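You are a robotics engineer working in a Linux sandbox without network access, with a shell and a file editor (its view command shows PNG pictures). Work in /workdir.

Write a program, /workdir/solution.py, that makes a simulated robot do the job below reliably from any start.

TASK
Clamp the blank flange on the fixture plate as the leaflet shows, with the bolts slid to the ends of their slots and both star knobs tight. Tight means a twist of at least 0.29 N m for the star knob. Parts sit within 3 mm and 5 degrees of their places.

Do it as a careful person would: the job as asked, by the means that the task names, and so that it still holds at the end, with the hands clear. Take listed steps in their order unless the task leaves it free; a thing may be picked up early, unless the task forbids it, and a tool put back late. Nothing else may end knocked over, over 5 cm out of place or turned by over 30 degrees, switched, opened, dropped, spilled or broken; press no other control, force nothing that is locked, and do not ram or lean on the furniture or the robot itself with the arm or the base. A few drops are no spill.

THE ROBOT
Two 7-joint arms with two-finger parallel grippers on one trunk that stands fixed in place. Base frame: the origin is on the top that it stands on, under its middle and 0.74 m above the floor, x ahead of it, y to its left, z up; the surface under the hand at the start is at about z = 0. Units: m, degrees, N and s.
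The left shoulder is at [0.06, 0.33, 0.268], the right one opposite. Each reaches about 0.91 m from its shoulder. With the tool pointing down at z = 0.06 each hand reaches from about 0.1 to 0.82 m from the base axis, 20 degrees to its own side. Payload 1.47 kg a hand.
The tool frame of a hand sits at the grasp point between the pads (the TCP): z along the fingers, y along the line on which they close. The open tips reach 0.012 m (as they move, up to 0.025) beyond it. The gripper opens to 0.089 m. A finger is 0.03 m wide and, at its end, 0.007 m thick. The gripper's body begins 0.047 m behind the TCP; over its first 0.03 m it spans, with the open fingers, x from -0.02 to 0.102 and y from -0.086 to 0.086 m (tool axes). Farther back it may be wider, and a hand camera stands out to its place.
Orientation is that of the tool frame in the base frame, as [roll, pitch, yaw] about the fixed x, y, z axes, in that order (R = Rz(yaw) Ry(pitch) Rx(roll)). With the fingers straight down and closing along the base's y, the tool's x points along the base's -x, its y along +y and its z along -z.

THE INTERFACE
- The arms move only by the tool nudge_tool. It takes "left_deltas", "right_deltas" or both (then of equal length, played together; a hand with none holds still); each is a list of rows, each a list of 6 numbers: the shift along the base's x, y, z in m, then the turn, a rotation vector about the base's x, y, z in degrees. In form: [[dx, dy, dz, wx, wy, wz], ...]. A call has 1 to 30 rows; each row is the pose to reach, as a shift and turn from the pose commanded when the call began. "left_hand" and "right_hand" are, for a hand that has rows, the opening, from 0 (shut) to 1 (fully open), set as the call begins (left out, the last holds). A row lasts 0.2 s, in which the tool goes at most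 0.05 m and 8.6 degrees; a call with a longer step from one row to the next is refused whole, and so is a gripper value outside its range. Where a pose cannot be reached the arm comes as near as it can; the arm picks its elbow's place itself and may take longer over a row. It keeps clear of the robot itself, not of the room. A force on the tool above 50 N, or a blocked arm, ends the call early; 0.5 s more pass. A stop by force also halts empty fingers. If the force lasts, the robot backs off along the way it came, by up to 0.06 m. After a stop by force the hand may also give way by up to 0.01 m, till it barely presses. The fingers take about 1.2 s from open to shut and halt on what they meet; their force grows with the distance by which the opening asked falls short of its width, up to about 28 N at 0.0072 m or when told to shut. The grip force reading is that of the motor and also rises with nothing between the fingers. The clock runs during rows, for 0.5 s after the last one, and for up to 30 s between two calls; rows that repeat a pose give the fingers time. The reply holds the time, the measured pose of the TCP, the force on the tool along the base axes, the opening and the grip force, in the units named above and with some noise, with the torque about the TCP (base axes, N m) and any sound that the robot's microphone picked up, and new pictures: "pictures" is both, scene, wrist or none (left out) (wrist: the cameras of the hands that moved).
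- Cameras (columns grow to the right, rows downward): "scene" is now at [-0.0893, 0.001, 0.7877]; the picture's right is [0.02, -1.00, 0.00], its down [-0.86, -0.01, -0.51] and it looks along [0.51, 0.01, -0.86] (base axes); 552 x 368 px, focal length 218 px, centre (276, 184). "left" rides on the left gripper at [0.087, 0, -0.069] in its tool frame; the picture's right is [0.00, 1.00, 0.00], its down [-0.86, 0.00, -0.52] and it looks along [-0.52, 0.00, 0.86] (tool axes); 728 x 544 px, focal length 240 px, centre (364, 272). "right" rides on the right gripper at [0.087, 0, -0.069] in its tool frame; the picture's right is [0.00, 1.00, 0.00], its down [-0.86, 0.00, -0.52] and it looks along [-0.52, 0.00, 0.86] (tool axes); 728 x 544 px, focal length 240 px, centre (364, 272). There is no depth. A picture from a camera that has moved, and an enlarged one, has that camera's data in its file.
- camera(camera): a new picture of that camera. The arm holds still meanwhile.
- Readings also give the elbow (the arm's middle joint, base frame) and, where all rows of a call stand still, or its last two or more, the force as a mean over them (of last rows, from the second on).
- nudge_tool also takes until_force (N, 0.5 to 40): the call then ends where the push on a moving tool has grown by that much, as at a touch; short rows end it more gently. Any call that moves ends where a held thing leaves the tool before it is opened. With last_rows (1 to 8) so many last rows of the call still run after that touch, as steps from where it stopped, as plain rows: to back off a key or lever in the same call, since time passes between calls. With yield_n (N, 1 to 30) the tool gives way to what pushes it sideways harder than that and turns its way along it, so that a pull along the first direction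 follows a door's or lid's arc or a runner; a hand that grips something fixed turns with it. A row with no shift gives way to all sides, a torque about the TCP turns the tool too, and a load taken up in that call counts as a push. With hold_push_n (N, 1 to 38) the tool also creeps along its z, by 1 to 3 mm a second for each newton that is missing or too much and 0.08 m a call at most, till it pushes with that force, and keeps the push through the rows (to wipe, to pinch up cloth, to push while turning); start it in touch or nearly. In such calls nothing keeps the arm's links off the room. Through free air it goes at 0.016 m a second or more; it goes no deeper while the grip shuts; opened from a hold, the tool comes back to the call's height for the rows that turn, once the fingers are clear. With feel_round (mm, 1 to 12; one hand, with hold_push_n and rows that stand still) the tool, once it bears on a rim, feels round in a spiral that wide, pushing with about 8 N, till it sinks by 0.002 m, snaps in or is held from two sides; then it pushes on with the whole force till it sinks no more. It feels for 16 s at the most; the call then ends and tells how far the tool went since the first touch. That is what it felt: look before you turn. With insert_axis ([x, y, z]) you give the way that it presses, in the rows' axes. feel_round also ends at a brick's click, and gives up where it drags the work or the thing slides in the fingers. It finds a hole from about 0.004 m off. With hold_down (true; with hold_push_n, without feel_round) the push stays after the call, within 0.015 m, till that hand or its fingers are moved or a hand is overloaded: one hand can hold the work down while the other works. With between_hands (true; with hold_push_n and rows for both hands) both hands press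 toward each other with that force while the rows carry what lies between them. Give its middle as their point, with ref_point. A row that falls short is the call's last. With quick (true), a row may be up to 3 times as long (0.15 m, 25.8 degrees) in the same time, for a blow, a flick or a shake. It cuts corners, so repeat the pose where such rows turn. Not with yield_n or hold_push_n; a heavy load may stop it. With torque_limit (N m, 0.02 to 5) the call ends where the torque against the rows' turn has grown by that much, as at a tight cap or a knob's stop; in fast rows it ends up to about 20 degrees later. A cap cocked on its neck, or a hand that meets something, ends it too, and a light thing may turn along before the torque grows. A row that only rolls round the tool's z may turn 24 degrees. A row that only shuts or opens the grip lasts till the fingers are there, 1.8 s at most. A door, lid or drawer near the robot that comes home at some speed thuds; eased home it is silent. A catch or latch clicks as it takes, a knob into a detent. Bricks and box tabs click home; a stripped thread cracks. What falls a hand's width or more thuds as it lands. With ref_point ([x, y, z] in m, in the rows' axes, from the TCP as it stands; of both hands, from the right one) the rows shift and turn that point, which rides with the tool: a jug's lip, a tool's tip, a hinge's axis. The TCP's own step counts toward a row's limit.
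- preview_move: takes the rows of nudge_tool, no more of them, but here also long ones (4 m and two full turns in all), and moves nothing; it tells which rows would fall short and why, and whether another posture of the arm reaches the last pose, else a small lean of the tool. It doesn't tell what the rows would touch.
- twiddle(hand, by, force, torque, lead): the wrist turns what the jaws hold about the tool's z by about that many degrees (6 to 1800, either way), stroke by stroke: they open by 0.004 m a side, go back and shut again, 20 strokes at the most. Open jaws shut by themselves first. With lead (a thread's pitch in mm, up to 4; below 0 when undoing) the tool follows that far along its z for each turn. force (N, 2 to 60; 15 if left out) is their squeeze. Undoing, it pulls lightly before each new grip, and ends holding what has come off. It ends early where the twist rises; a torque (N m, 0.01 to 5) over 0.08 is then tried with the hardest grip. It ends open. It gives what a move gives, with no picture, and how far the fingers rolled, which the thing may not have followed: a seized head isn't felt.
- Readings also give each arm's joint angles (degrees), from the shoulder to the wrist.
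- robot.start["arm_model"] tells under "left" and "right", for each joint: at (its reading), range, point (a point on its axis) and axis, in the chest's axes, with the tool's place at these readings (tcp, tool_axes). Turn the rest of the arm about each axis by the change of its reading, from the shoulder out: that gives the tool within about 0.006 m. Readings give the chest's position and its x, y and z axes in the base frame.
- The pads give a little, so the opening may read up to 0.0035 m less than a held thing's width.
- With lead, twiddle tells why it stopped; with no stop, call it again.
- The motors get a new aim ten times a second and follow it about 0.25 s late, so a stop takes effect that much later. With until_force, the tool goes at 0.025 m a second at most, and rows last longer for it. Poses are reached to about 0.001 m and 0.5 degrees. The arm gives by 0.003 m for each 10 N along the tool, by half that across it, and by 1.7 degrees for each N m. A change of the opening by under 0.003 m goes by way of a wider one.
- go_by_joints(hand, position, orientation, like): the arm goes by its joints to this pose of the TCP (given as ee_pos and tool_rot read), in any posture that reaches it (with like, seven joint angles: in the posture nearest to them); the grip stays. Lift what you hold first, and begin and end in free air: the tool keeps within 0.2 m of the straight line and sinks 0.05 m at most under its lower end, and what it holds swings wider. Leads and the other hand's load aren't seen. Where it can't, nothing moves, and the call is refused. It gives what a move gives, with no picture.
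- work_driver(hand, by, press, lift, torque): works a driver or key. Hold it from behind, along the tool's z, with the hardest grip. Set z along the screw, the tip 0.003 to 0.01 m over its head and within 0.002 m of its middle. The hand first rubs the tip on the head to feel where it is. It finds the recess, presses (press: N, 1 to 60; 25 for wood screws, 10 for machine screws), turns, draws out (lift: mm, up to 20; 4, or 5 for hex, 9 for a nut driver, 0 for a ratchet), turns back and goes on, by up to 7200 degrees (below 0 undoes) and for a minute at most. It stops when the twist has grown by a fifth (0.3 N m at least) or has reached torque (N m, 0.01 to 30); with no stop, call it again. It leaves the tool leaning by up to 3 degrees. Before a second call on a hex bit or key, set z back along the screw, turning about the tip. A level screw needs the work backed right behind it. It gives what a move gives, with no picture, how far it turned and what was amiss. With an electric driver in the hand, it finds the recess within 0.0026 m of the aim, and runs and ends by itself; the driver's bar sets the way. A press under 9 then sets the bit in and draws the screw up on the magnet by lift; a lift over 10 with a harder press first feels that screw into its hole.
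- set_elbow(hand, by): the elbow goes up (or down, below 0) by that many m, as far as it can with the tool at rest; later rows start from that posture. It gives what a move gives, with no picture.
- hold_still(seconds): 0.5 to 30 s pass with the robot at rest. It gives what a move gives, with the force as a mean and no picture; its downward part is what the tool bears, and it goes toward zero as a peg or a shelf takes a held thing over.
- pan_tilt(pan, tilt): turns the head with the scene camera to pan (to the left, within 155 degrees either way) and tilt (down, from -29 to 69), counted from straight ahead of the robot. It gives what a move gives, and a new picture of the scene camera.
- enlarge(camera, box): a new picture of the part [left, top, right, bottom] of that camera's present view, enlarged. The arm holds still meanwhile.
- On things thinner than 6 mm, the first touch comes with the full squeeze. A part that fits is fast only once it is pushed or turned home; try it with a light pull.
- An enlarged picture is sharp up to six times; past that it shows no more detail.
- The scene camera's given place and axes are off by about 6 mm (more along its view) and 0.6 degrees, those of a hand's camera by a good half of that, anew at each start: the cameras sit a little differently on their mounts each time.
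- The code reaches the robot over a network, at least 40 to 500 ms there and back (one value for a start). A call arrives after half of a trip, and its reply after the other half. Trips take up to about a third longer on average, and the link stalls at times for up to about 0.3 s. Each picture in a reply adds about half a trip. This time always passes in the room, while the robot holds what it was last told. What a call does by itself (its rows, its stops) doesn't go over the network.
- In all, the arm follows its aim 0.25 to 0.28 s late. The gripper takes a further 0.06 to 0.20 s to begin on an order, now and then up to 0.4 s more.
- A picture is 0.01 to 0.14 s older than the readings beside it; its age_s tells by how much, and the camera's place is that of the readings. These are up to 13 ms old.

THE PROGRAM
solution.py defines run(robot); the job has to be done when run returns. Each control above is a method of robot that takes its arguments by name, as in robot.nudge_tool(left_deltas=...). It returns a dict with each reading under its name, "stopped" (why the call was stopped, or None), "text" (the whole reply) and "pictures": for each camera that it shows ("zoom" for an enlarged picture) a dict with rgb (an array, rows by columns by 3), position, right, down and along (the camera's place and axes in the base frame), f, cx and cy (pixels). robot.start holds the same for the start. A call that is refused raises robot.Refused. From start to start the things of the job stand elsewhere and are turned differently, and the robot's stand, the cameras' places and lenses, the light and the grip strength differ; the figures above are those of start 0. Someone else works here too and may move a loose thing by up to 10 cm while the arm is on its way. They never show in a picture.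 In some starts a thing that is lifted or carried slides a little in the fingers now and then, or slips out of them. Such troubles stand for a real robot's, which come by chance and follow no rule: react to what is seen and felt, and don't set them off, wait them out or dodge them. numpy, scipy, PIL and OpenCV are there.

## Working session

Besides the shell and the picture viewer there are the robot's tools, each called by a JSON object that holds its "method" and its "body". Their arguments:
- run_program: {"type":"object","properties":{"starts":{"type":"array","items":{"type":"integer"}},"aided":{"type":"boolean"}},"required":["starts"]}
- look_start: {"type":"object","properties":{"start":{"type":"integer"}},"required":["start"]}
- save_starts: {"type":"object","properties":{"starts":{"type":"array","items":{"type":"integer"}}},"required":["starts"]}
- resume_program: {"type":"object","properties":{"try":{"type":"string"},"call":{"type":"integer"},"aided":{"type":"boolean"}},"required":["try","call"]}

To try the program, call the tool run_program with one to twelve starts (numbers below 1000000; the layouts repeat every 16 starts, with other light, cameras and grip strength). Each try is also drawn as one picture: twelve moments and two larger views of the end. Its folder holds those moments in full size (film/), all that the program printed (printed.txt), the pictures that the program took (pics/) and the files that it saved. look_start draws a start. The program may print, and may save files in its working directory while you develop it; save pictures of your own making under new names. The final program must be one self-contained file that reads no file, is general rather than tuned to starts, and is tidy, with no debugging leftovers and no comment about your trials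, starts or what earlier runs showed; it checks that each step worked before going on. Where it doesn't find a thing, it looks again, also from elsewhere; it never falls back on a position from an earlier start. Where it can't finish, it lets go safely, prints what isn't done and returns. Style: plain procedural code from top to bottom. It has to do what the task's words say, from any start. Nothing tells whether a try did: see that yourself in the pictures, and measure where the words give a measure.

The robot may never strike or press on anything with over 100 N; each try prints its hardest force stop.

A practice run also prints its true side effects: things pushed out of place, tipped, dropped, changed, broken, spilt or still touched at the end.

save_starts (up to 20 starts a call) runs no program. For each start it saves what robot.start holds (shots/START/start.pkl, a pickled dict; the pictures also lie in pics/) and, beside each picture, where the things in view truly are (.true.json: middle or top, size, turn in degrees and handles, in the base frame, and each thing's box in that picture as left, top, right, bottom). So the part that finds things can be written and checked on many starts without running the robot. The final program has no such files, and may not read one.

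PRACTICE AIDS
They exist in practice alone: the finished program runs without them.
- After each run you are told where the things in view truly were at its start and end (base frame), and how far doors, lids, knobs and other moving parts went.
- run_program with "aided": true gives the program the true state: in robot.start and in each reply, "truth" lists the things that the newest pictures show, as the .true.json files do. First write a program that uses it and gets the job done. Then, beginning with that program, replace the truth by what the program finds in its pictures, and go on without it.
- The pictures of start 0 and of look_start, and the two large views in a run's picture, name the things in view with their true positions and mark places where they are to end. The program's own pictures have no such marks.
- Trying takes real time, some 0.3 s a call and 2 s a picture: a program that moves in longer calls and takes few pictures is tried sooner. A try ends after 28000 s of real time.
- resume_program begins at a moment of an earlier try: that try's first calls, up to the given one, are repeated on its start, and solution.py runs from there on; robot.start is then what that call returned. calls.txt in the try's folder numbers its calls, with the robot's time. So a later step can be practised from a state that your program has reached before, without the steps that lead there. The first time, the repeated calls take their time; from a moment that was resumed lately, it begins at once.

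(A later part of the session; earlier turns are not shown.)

View /workdir/pics/z7008.png

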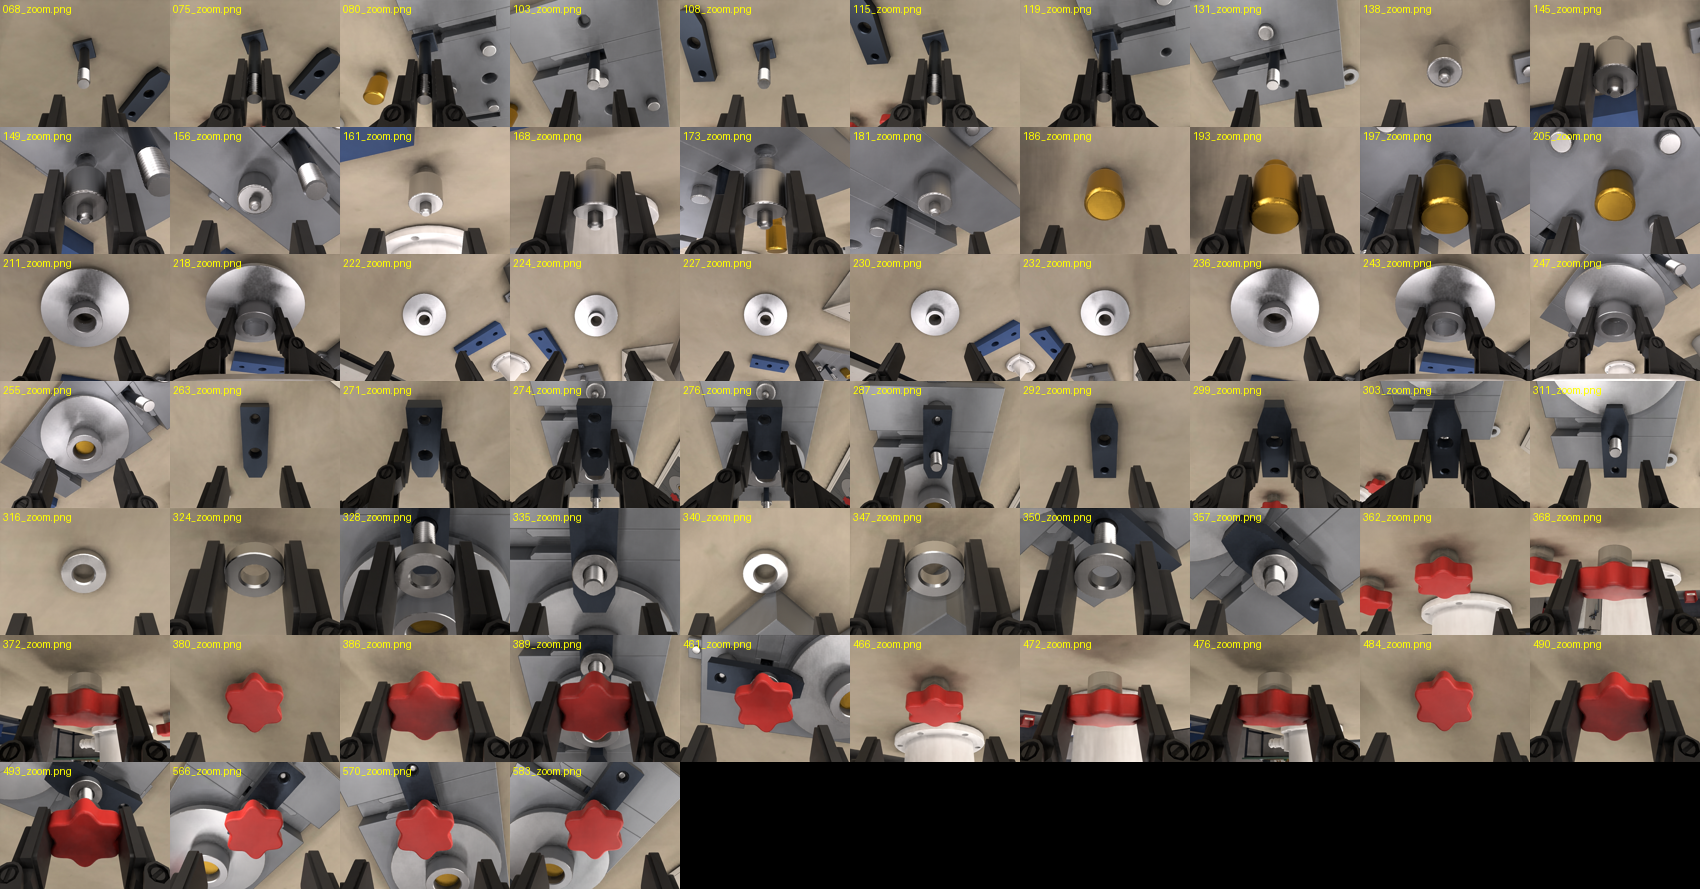

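View /workdir/pics/z7010.png

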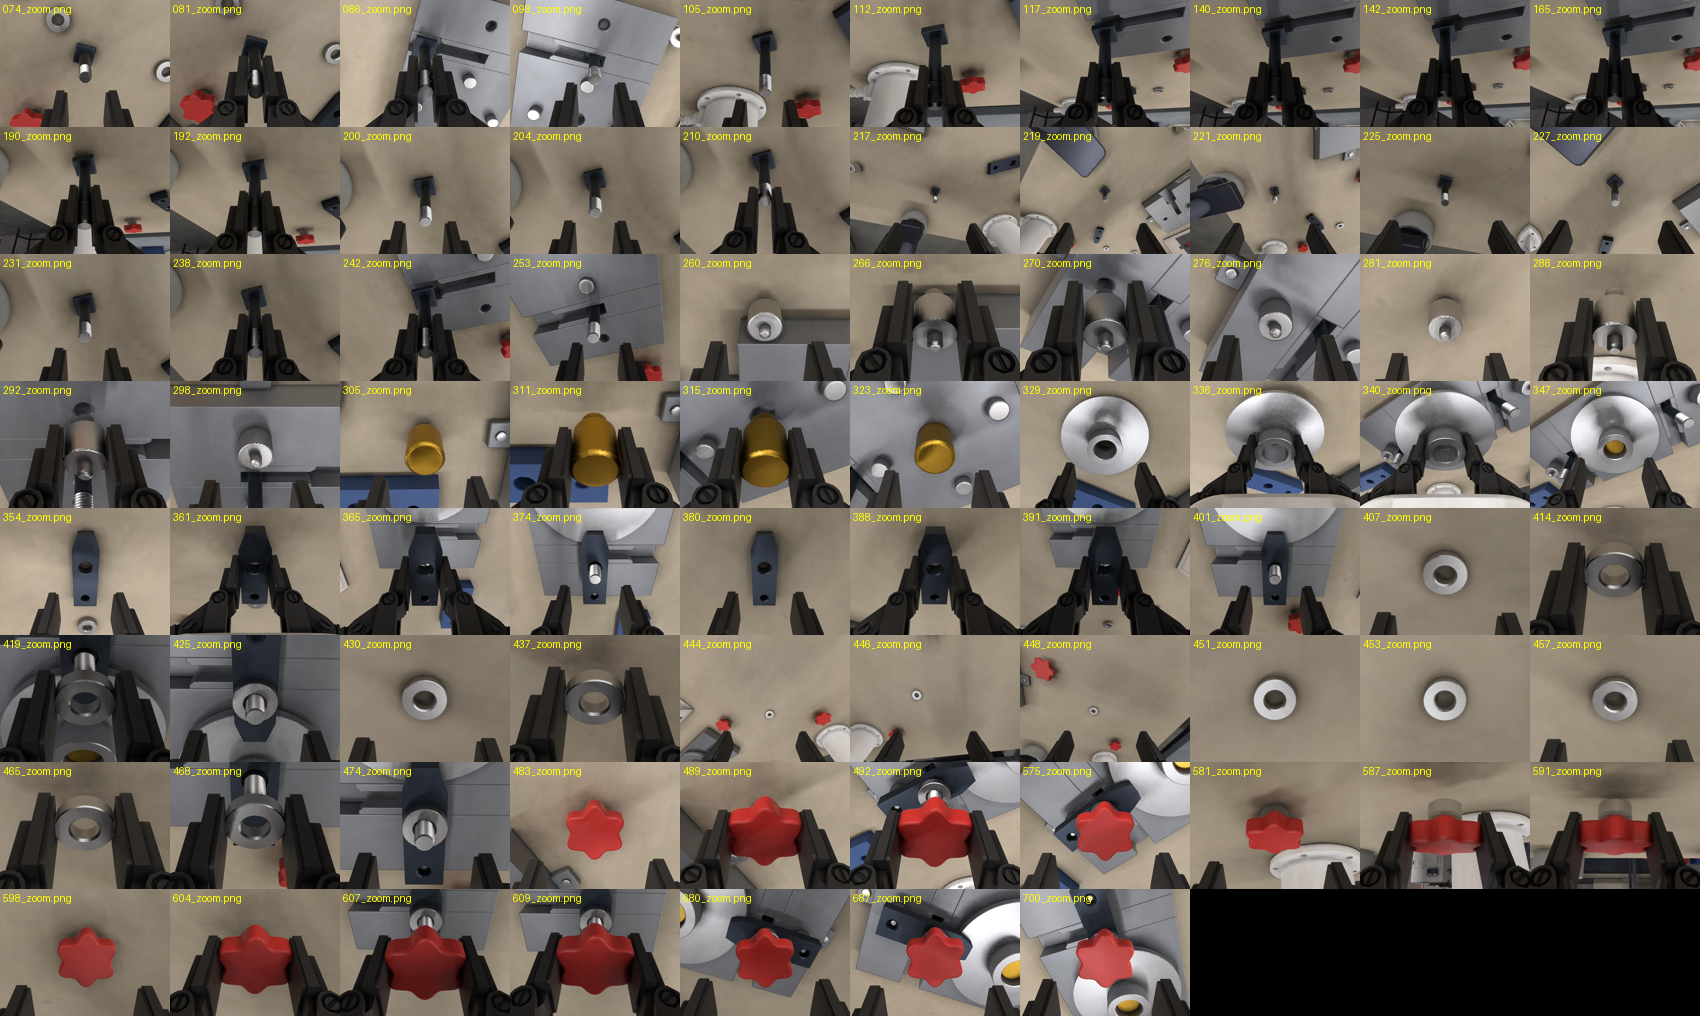

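View /workdir/pics/z7011.png

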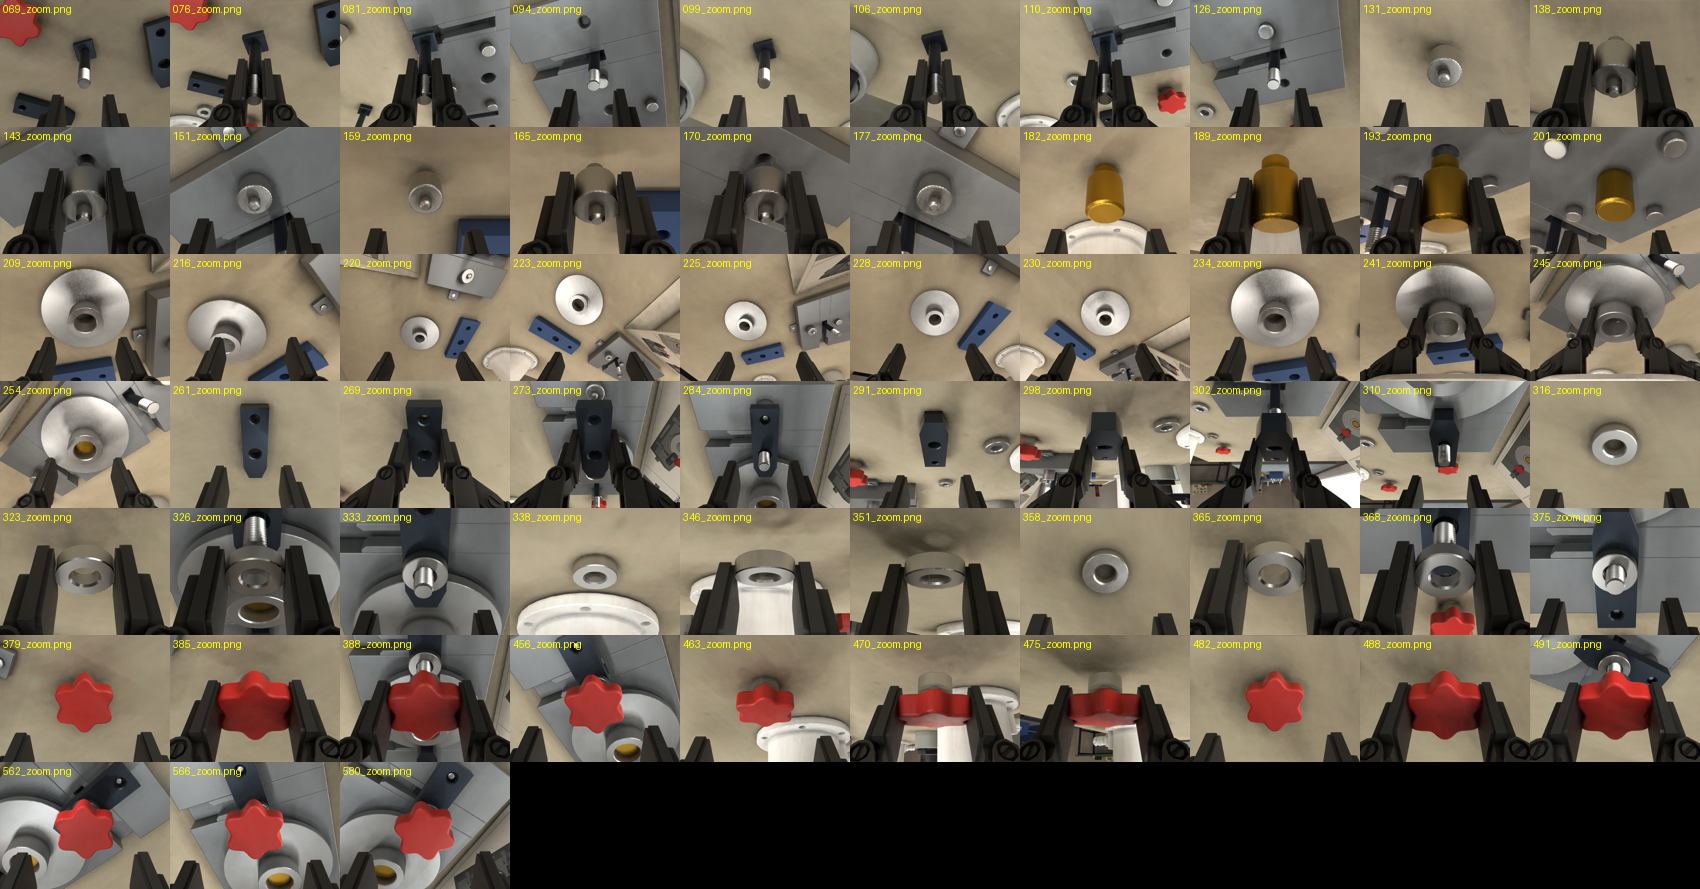

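View /workdir/pics/z7014.png

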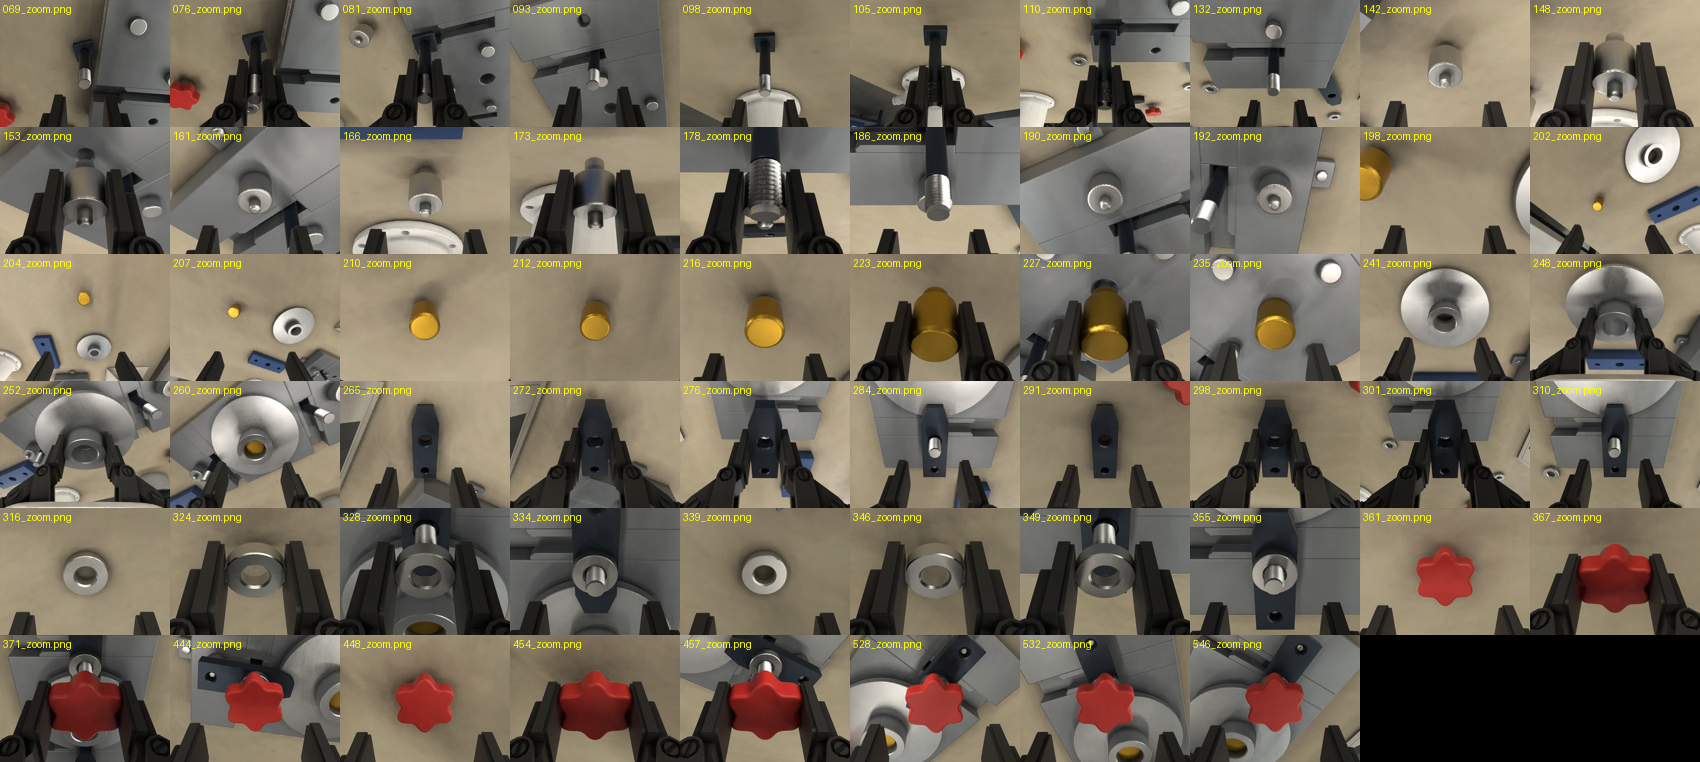

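View /workdir/pics/z7017.png

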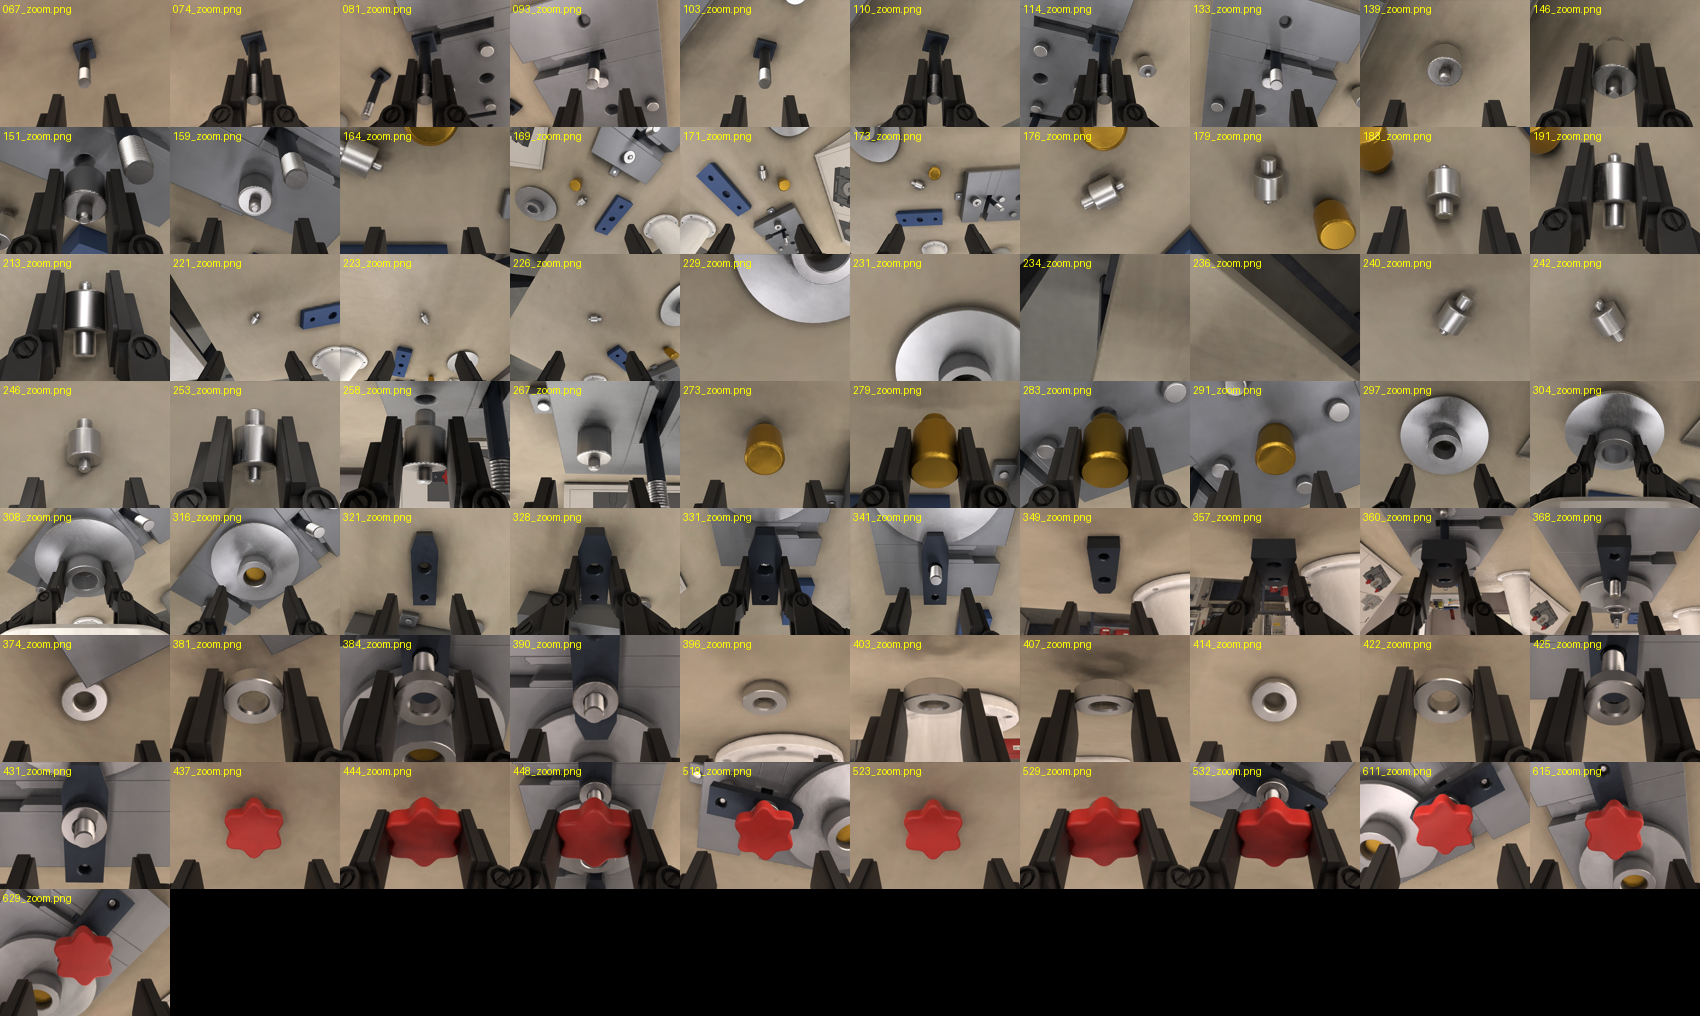

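View /workdir/pics/z7018.png

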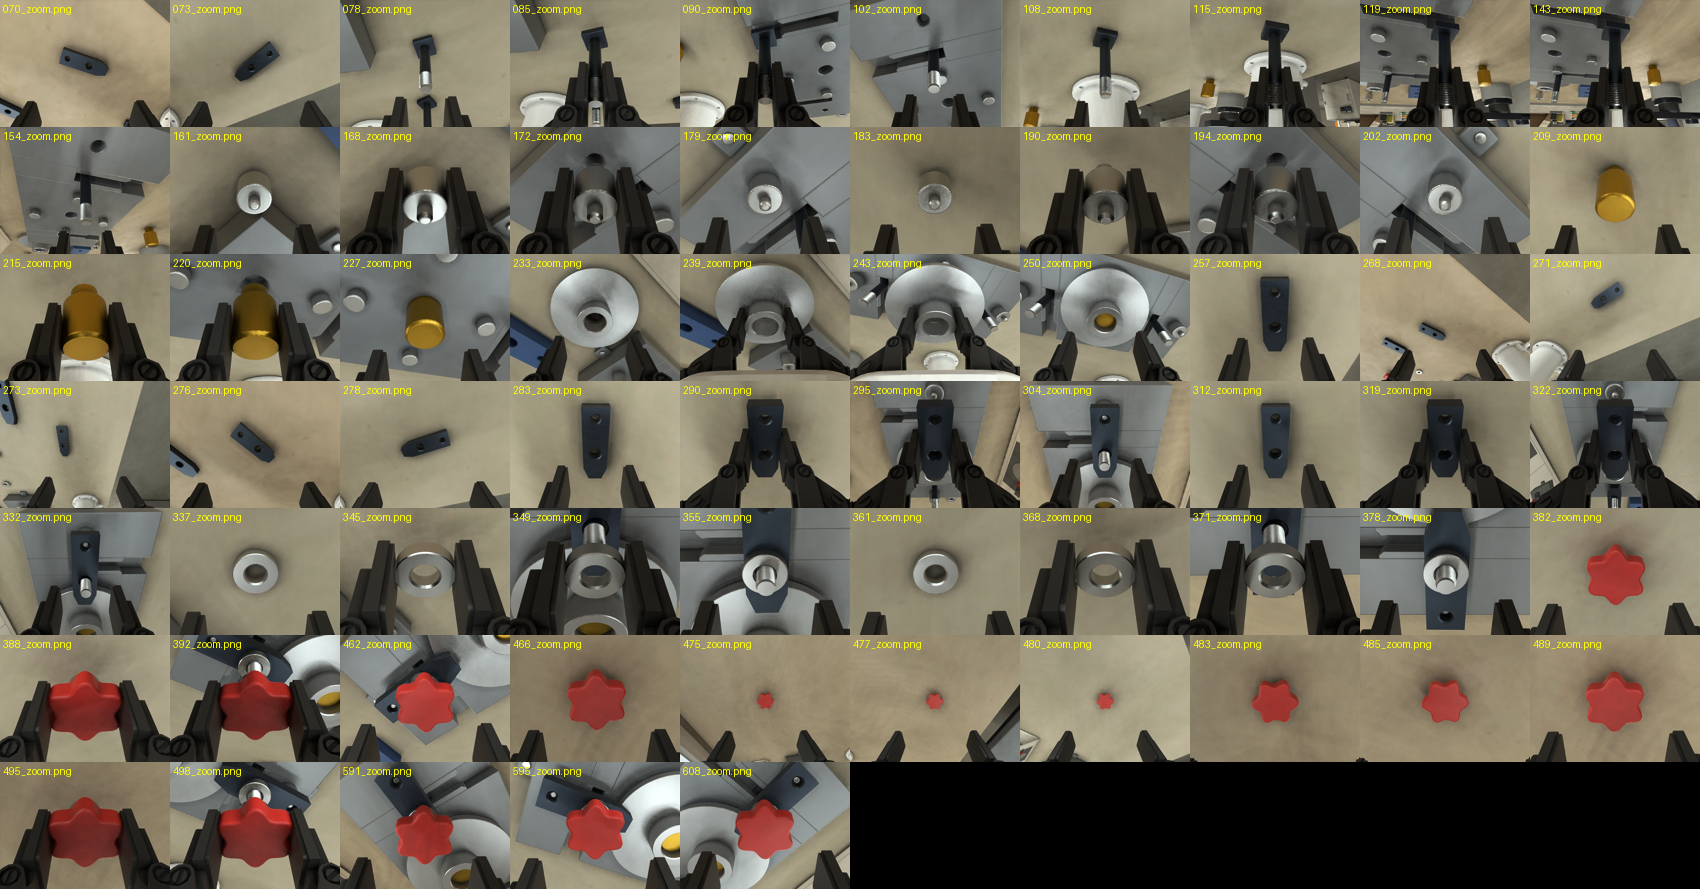

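View /workdir/pics/z7019.png

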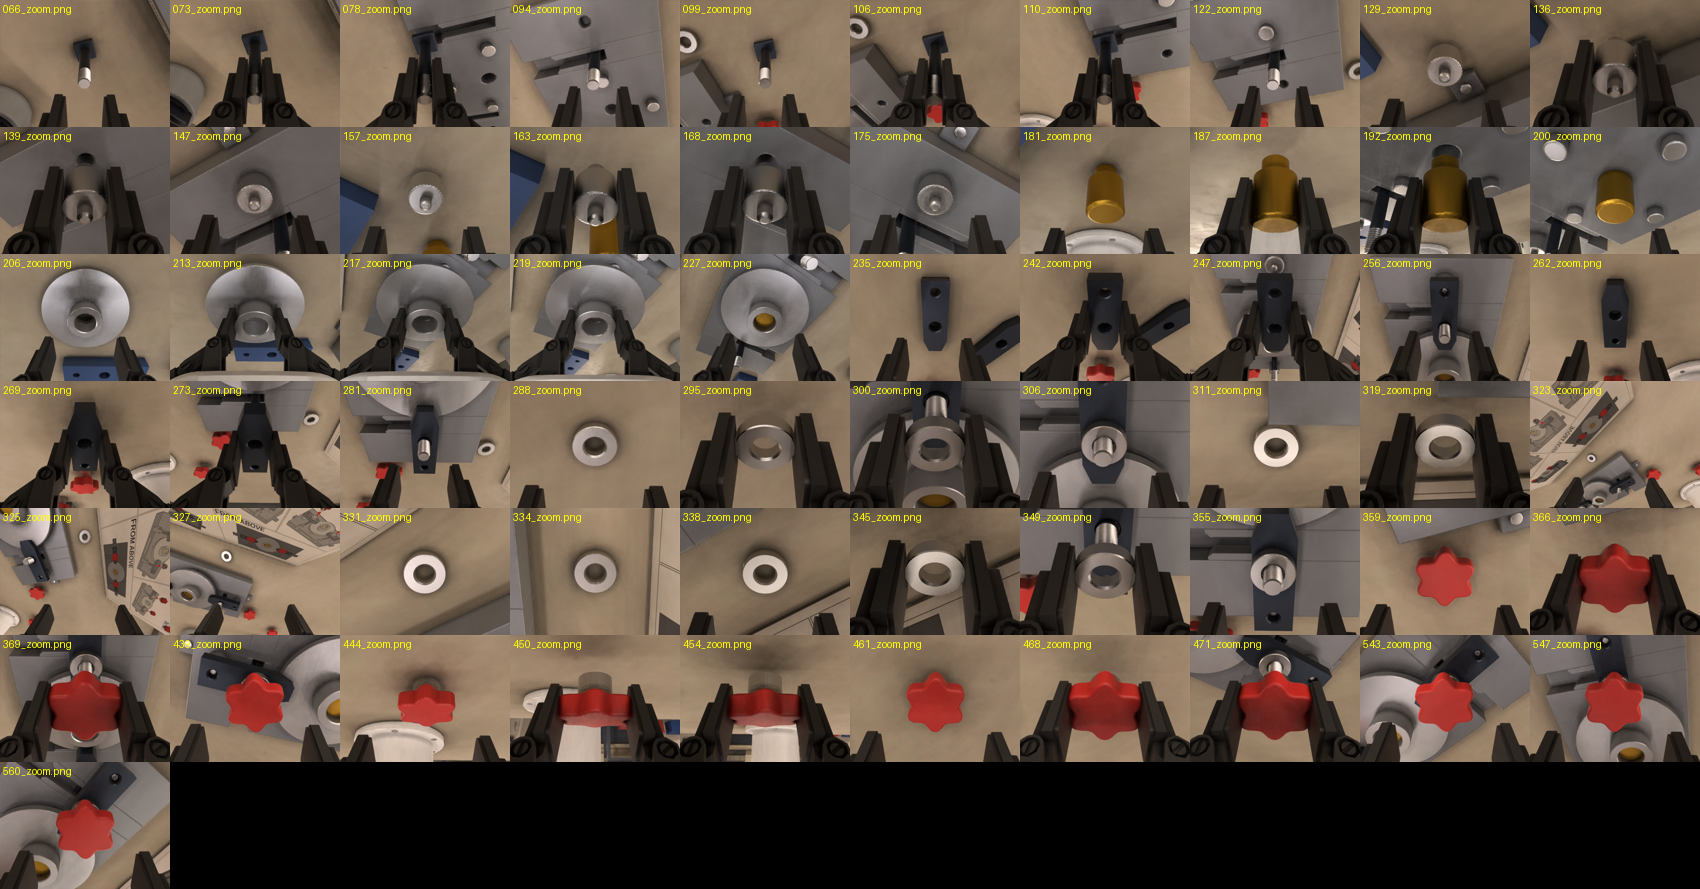

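View /workdir/pics/z7020.png

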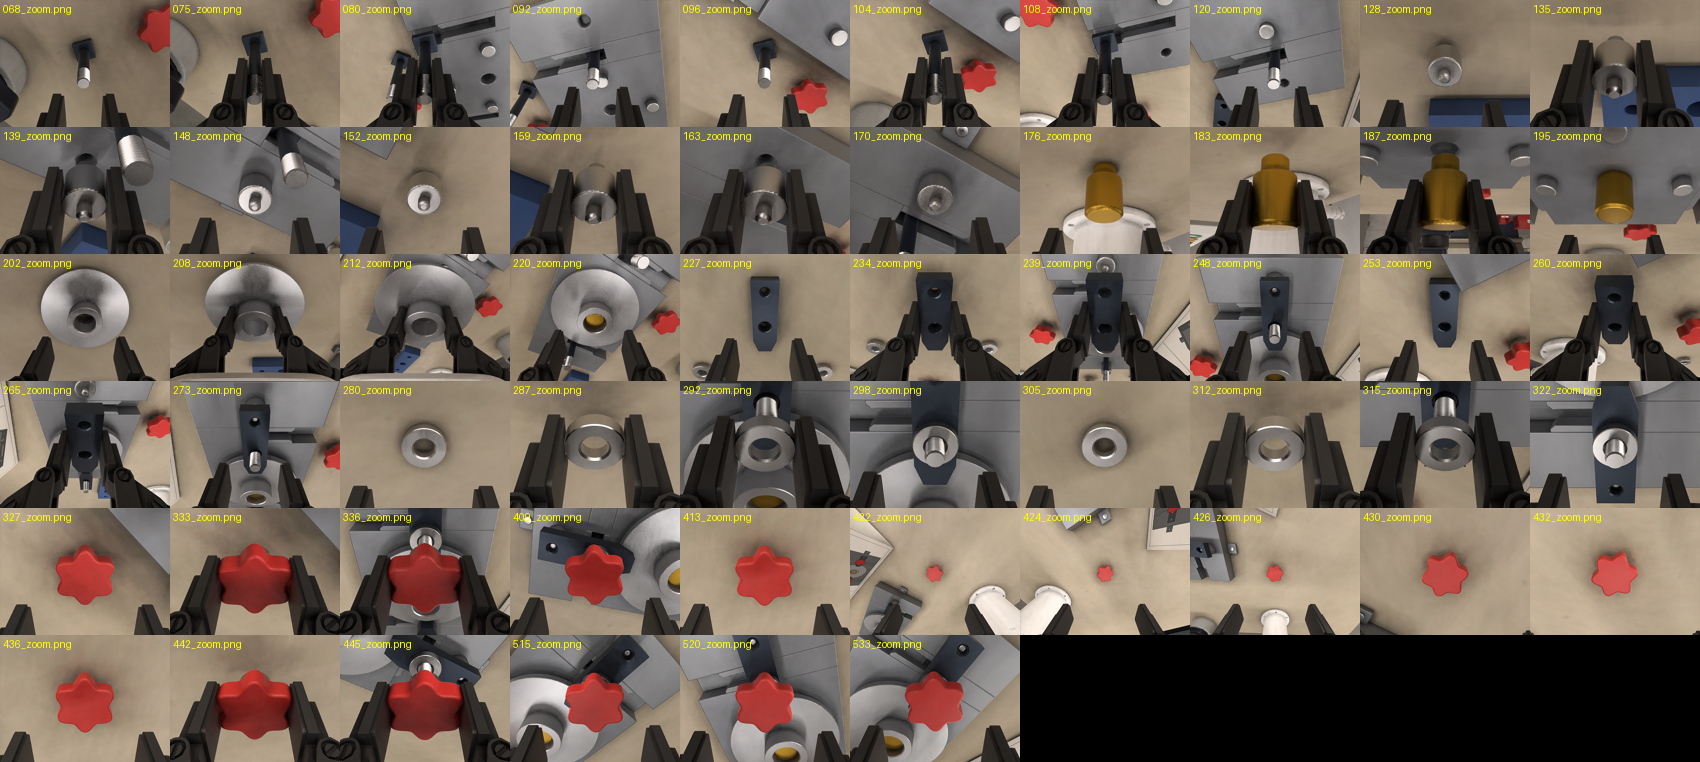

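View /workdir/pics/z7023.png

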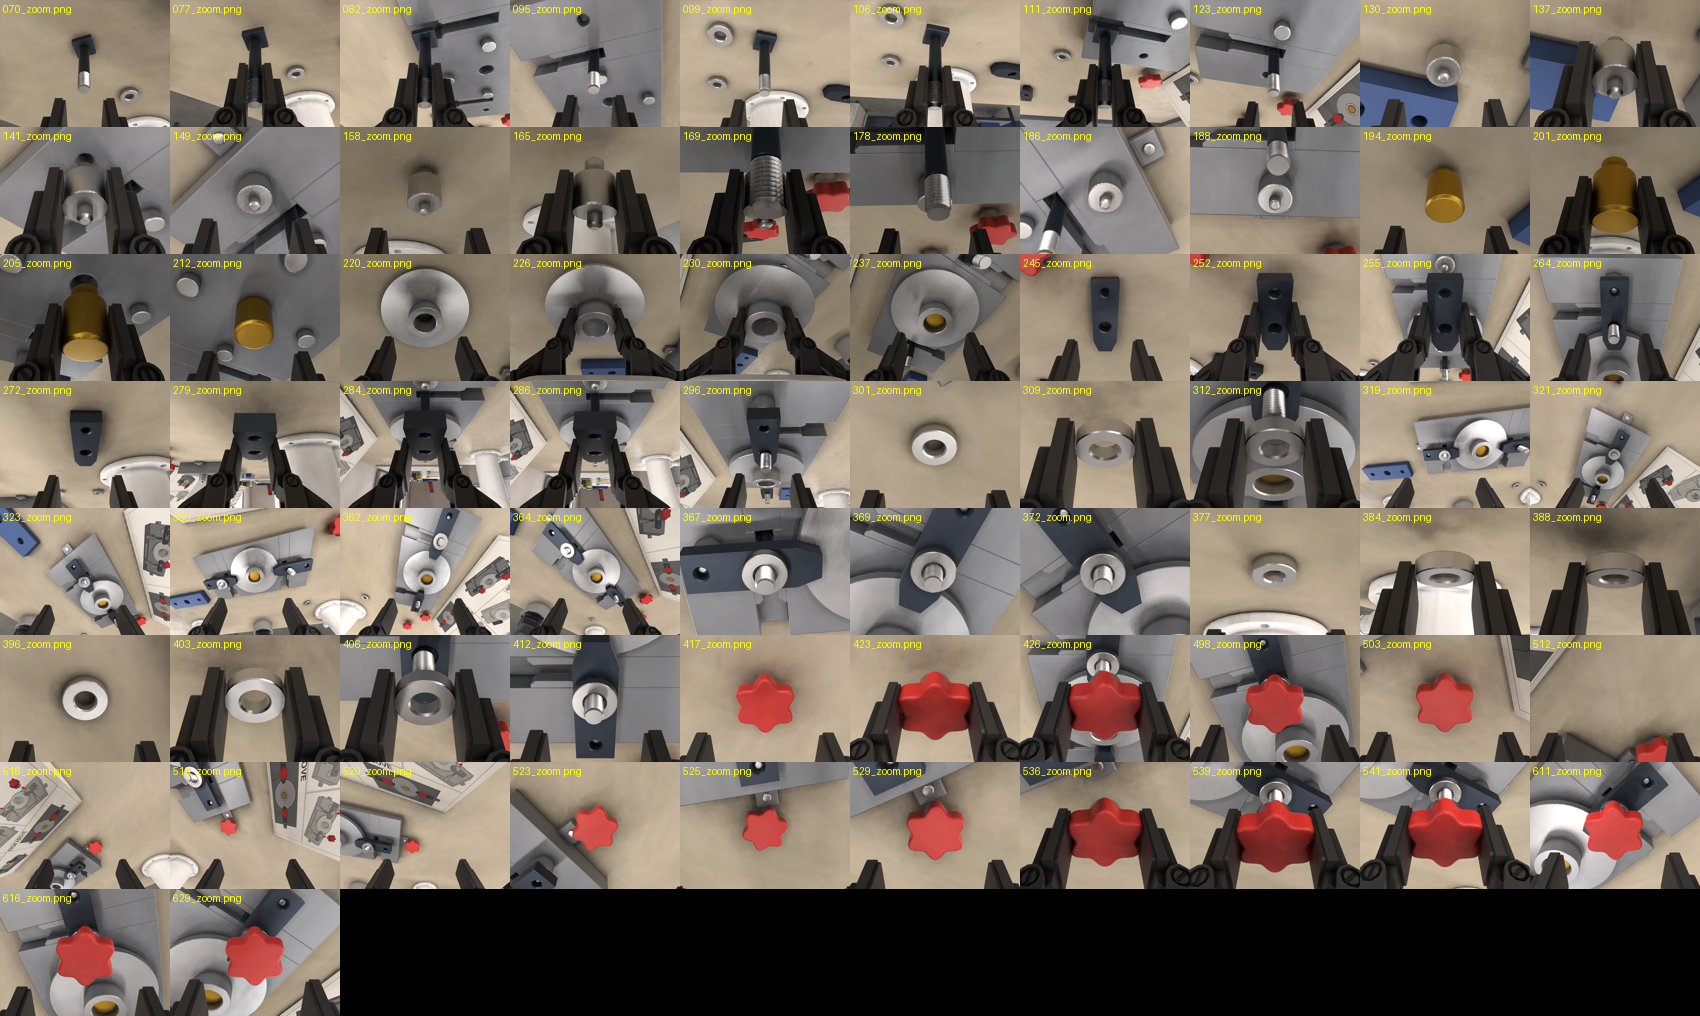

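```bash
cd /workdir && sed -n '/===== bolt -1/,/===== post 1/p' runs/041_start6014/debug.txt | cut -c1-170; cat src/70_plan.py
```

```text
[75] ===== bolt -1 t 131.5
[75] plan_step right cost 8.5 relay None width 0.012 open 0.026 to 0 at [ 0.154  -0.3155  0.    ] pitch 30 yaw 75
[79] confirm True 1.31 moved [ 0.8  0.7 -0. ] err [0.8 0.2 0. ] yaw -0.1 tilt 0.0/0
[83] take width 0.0119 z 0.0696 F [-0.6  0.4 -0.1]
[85] measure_hold change [-0.3 -0.5  0. ] [ 0.  -0.1  0. ] err [ 0.4  0.3 -0.6] yaw -1.3 tilt 0.2/1
[89] measure_hold change [ 1.5 -0.1 -3. ] [-0.1  2.9 -0.2] err [-0.5  1.1  2.1] yaw -0.8 tilt 2.9/1
[91] measure_hold change [-0.1 -0.   0.2] [-0.1 -0.1 -0.1] err [-0.3  1.1  1.8] yaw -0.8 tilt 0.1/3
[94] push_to left [ -0.7  -1.3 -27.3] F [0.2 0.8 0.3] stop
[97] push_to left [  0.6   0.9 -25.7] F [0.1 0.4 0.8] stop
[100] push_to left [  0.   -0.9 -25.9] F [-0.5 -0.3  0.3] stop
[103] push_to left [ -0.9   0.5 -26. ] F [-1.3  0.8  0.2] stop
[106] push_to left [ -0.2   0.  -26.5] F [-1.1 -0.8  0. ] stop
[109] push_to left [  0.3  -0.9 -26.1] F [-0.3  0.8  0.3] stop
[112] measure_hold change [-0.   0.1  0.2] [ 0.  -0.1  0.1] err [0.1 2.1 1.3] yaw 0.1 tilt 0.2/5
[115] push_to left [ -1.7  -0.8 -26.5] F [-0.5  0.4  0.7] stop
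[118] push_to left [ -0.1  -0.3 -26.2] F [ 0.2 -0.4 -0.5] stop
[121] push_to left [  0.7   0.4 -24.7] F [-1.2  0.5 -0.4] stop
[124] push_to left [  0.7  -0.2 -25.2] F [ 0.5  0.3 -0.7] stop
[127] push_to left [  0.   -0.2 -26.6] F [-0.4 -0.3  0.7] stop
[130] push_to left [ -0.2  -1.  -25.9] F [ 0.3  0.8 -0.6] stop
[133] measure_hold change [-2.9  0.1  1.2] [ 0.  -3.2  0.1] err [-0.5  1.   1.4] yaw 0.1 tilt 3.2/7
[135] measure_hold change [-0.2  0.  -0.2] [-0. -0. -0.] err [-0.6  0.8  1. ] yaw 0.1 tilt 0.2/3
[138] push_to left [ -0.5  -0.4 -27.7] F [1.3 0.  0.3] stop
[141] push_to left [  0.1  -0.7 -26.5] F [-0.4  0.1  0.5] stop
[144] push_to left [ -0.8  -0.4 -26.8] F [0.7 0.9 0.1] stop
[147] push_to left [ -0.1  -0.3 -26.8] F [0.2 0.  0.6] stop
[150] push_to left [ -0.4  -0.1 -26.3] F [-0.8  0.8  0.7] stop
[153] push_to left [  0.3   0.5 -26.9] F [ 0.1  0.6 -0.1] stop
[154] lower False off [ 1.  -2.  30.4]
[154] try_step raises Trouble the bolt does not go into its place
[158] measure_hold change [-0.2  0.   0. ] [ 0.1 -0.2  0.3] err [1.2 0.3 1.6] yaw 0.5 tilt 0.1/4
[159] push_to left [-0.4  0.3 -8. ] F [ 0.1  1.4 -0.1] stop
[161] put_away done
[161] plan_step right cost 0.5 relay None width 0.012 open 0.026 to 0 at [ 0.3411 -0.4099 -0.    ] pitch 0 yaw 75
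[165] confirm True 1.36 moved [-3.5  0.4 -0. ] err [-0.4  0.5 -0. ] yaw -0.4 tilt 0.0/0
[169] take width 0.0117 z 0.0748 F [-0.6 -0.4  0. ]
[171] measure_hold change [ 0.1 -0.2  0.1] [-0. -0. -0.] err [ 0.4  0.7 -0.3] yaw -0.6 tilt 0.3/1
[175] measure_hold change [ 0.1 -0.2 -0. ] [-0.   0.1  0.1] err [ 0.   0.1 -0.1] yaw -0.2 tilt 0.1/1
[178] push_to left [-1.3  0.2 -2.8] F [ 0.1 -0.8  0.7] stop
[178] lower True off [ 0.8 -0.3  0.1]
[179] push_to left [ 0.7 -0.3  0.1] F [ 0.8  0.1 -0.3] 
[180] nudge row [26.   0.1 -0.1] at [299.  -17.   86.6] F [-0.9  1.2  0.6] free True
[181] nudge row [26.   0.2  0.2] at [325.8 -15.2  86.8] F [-1.  -1.2  0.8] free True
[182] nudge row [20.7 -0.1  0.2] at [342.  -16.   86.9] F [-1.5  0.8 -0.3] free False
[185] measure_on_plate bolt score 0.60 [ 0.3397 -0.0163  0.012 ] err [-0.3  0.7 -0. ] yaw 0.4 tilt 0.0/0
[185] check_seat [-0.7  0.6 -0. ]
[185] ===== post 1 t 263.2


# ---------------------------------------------------------------- choosing a grip

# In mm and degrees: the width between the pads, the height of the pinch on the part, how far the
# finger tips reach past the pinch, and the step between the tool's yaws on the part.
GRIPS = dict(bolt=(11.7, 64, 14, 15), post=(23.6, 24, 7, 15), plug=(29.4, 33, 10, 15), flange=(47.8, 22, 9.5, 15),
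             strap=(28.2, 8, 6, 180), washer=(27.8, 5.5, 4, 15), knob=(45.2, 23.5, 10, 60))

# Further grips for a fallen part, each with a turn about its pinch and a cost: a bolt lower on its shank or by its
# head, a strap across its thickness, a knob across the tips of two lobes; and, for what lies along a wall, by both ends.
ACROSS, END_ON = (0, 0, 0), (-69.28, -69.28, 69.28)
FALLEN_GRIPS = dict(
    bolt=[(11.7, 44, 14, 15, ACROSS, 0.7), (11.7, 24, 14, 15, ACROSS, 1.4),
          (23.6, 4, 6, 90, ACROSS, 5), (78, 39, 3, 180, END_ON, 20)],
    post=[(38.8, 19.4, 6, 180, END_ON, 14)],
    plug=[(46, 23, 9, 180, END_ON, 14)],
    strap=[(14, 7, 6, 180, (90, 0, 0), 0.7)],
    knob=[(49.6, 23.5, 10, 60, (0, 0, 30), 0.7)])
SPARE = 0.014
HOVER = 0.06
TIGHT_SPOT = -0.003


def both_ways(amounts):
    return sorted({*amounts, *(-amount for amount in amounts)}, key=abs)


@functools.cache
def grips(name, fallen=False):
    """The grips on a part, each as its cost, its width and the tool's pose in the part's frame; the best come first."""
    kinds, pitches, shares = [(*GRIPS[name], ACROSS, 0)], [0, 10, 20, 30, 45, 60, 90], [1, 0.5]
    if fallen:
        kinds, pitches, shares = kinds + FALLEN_GRIPS.get(name, []), pitches + [135, 150, 165, 180], shares + [0.1]
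    asides, options = [0, 10, 18, 26, 34] if name == 'strap' else [0, 10], []
    for width, height, depth, step, turn, cost in kinds:
        for yaw, pitch, aside, share in itertools.product(range(0, 360, step), both_ways(pitches), both_ways(asides), shares):
            pad = np.array([aside * MM, 0, tip_reach(width * MM) - depth * share * MM])
            pose = frame(UP * height * MM, turn) @ pointing_down(0 * UP, yaw) @ frame(turn=(0, pitch, 0)) @ frame(-pad)
            options.append((cost + abs(wrap(pitch, 180)) / 8 + aside ** 2 / 70 + 3 * (1 - share), width * MM, pose))
    return sorted(options, key=lambda option: option[0])


def strain(job, hand, opening, poses, cloud):
    """What it costs to have the gripper at some poses: little where there is room, infinite where it can't be."""
    arm, body = job['arms'][hand], gripper_shape(round(opening / MM))
    if lowest(body, poses[0]) < 0.0018 or poses[0][2, 2] > -0.45:
        return np.inf
    costs = []
    for pose in poses:
        angles = posture(arm, pose)
        if angles is None:
            return np.inf
        elbow, wrist, _ = arm_chain(arm, angles)
        room = min(clearance(body, shifted(pose, UP * 0.004), cloud) - 0.004, arm_clearance(job, elbow, wrist, pose))
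        own_room = clearance(gripper_shape(round(opening / MM), with_camera=False), pose, job['keep_off'])
        across = min(bearing(job, other_hand(hand), point)[0] for point in (wrist, pose[:3, 3]))
        if room < 0 or own_room < -0.003 or across < 0.18:
            return np.inf
        limit = np.minimum(angles - arm['limits'][:, 0], arm['limits'][:, 1] - angles)[:6].min()
        costs.append(np.interp(room, [0, 0.004], [2, 0]) + np.interp(own_room, [-0.003, 0.002, 0.02], [10, 2, 0])
                     + np.interp(across, [0.18, 0.27], [10, 0]) + np.interp(limit, [3, 12], [2, 0])
                     + np.interp(np.linalg.norm(wrist - arm['shoulder']), [0.5, 0.62], [0, 1.5]) + abs(angles[6]) / 300)
    return max(costs)


def backed_off(pose, distance):
    return pose @ frame(-UP * distance)


def pick_strain(job, hand, width, pose, cloud):
    """The cost of coming to a grip, and the opening for it.

    Narrow fingers may pass close by what lies next to the part; wide open, they pass on both sides of an arm's base."""
    way = [backed_off(pose, HOVER * share) for share in (0, 0.25, 0.5, 1)]
    usual, narrow = width + SPARE, width + 0.006
    if lowest(gripper_shape(round(usual / MM)), pose) < 0.0018 or posture(job['arms'][hand], pose) is None:
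        return np.inf, usual
    options, beside = [(0, usual, cloud)], np.linalg.norm(cloud - pose[:3, 3], axis=1) < width / 2 + 0.045
    if clearance(gripper_shape(round(usual / MM)), pose, cloud[beside]) < 0.004:
        if all(clearance(gripper_shape(round(narrow / MM)), point, cloud[beside]) > 0.0012 for point in way):
            options.append((5, narrow, cloud[~beside]))
    elif bearing(job, hand, pose[:3, 3])[0] < 0.13:
        options.append((2, FULLY_OPEN, cloud))
    return min((extra + strain(job, hand, opening, way, points), opening) for extra, opening, points in options)


def place_strain(job, hand, width, pose, entry, cloud):
    return strain(job, hand, width + SPARE, [shifted(pose, UP * rise) for rise in (0, entry + 0.03)], cloud)


def was_refused(job, hand, pose):
    return any(np.linalg.norm(pose[:3, 3] - refused[:3, 3]) < 0.02 and np.linalg.norm(turn_of(pose @ inverse(refused))) < 18
               for other, refused in job['refused'] if other == hand)


def has_fallen(part):
    return lean_of(part['pose']) > 15


def choose_grip(job, part, targets, entry, suits=None):
    """The hand, grip and target with which a part is best taken from where it is to one of some targets."""
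    here, there, best = obstacles(job['things']), obstacles(others(job, part)), dict(cost=np.inf)
    for (cost, width, grip), hand in itertools.product(grips(part['name'], has_fallen(part)), HANDS):
        pose = part['pose'] @ grip
        if cost >= best['cost']:
            break
        if abs(pose[2, 1]) > 0.52 or was_refused(job, hand, pose):
            continue
        pick_cost, opening = pick_strain(job, hand, width, pose, here)
        cost += pick_cost + 8 * abs(pose[2, 1]) + 0.5 * (hand in job['parked'])
        for target in targets:
            end = target @ grip
            if cost < best['cost'] and (suits is None or suits(hand, end)) and not was_refused(job, hand, end):
                total = cost + place_strain(job, hand, width, end, entry, there)
                if total < best['cost']:
                    best = dict(cost=total, hand=hand, grip=grip, width=width, opening=opening, target=target)
    return dict(best, part=part, entry=entry)


def cheapest(plans):
    return min(plans, key=lambda plan: plan['cost'], default=dict(cost=np.inf))


def alike(name, pose):
    """The poses in which a part looks the same as in the given one."""
    return [pose @ frame(turn=UP * yaw) for yaw in range(0, 360, PERIODS.get(name, 30))]
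```

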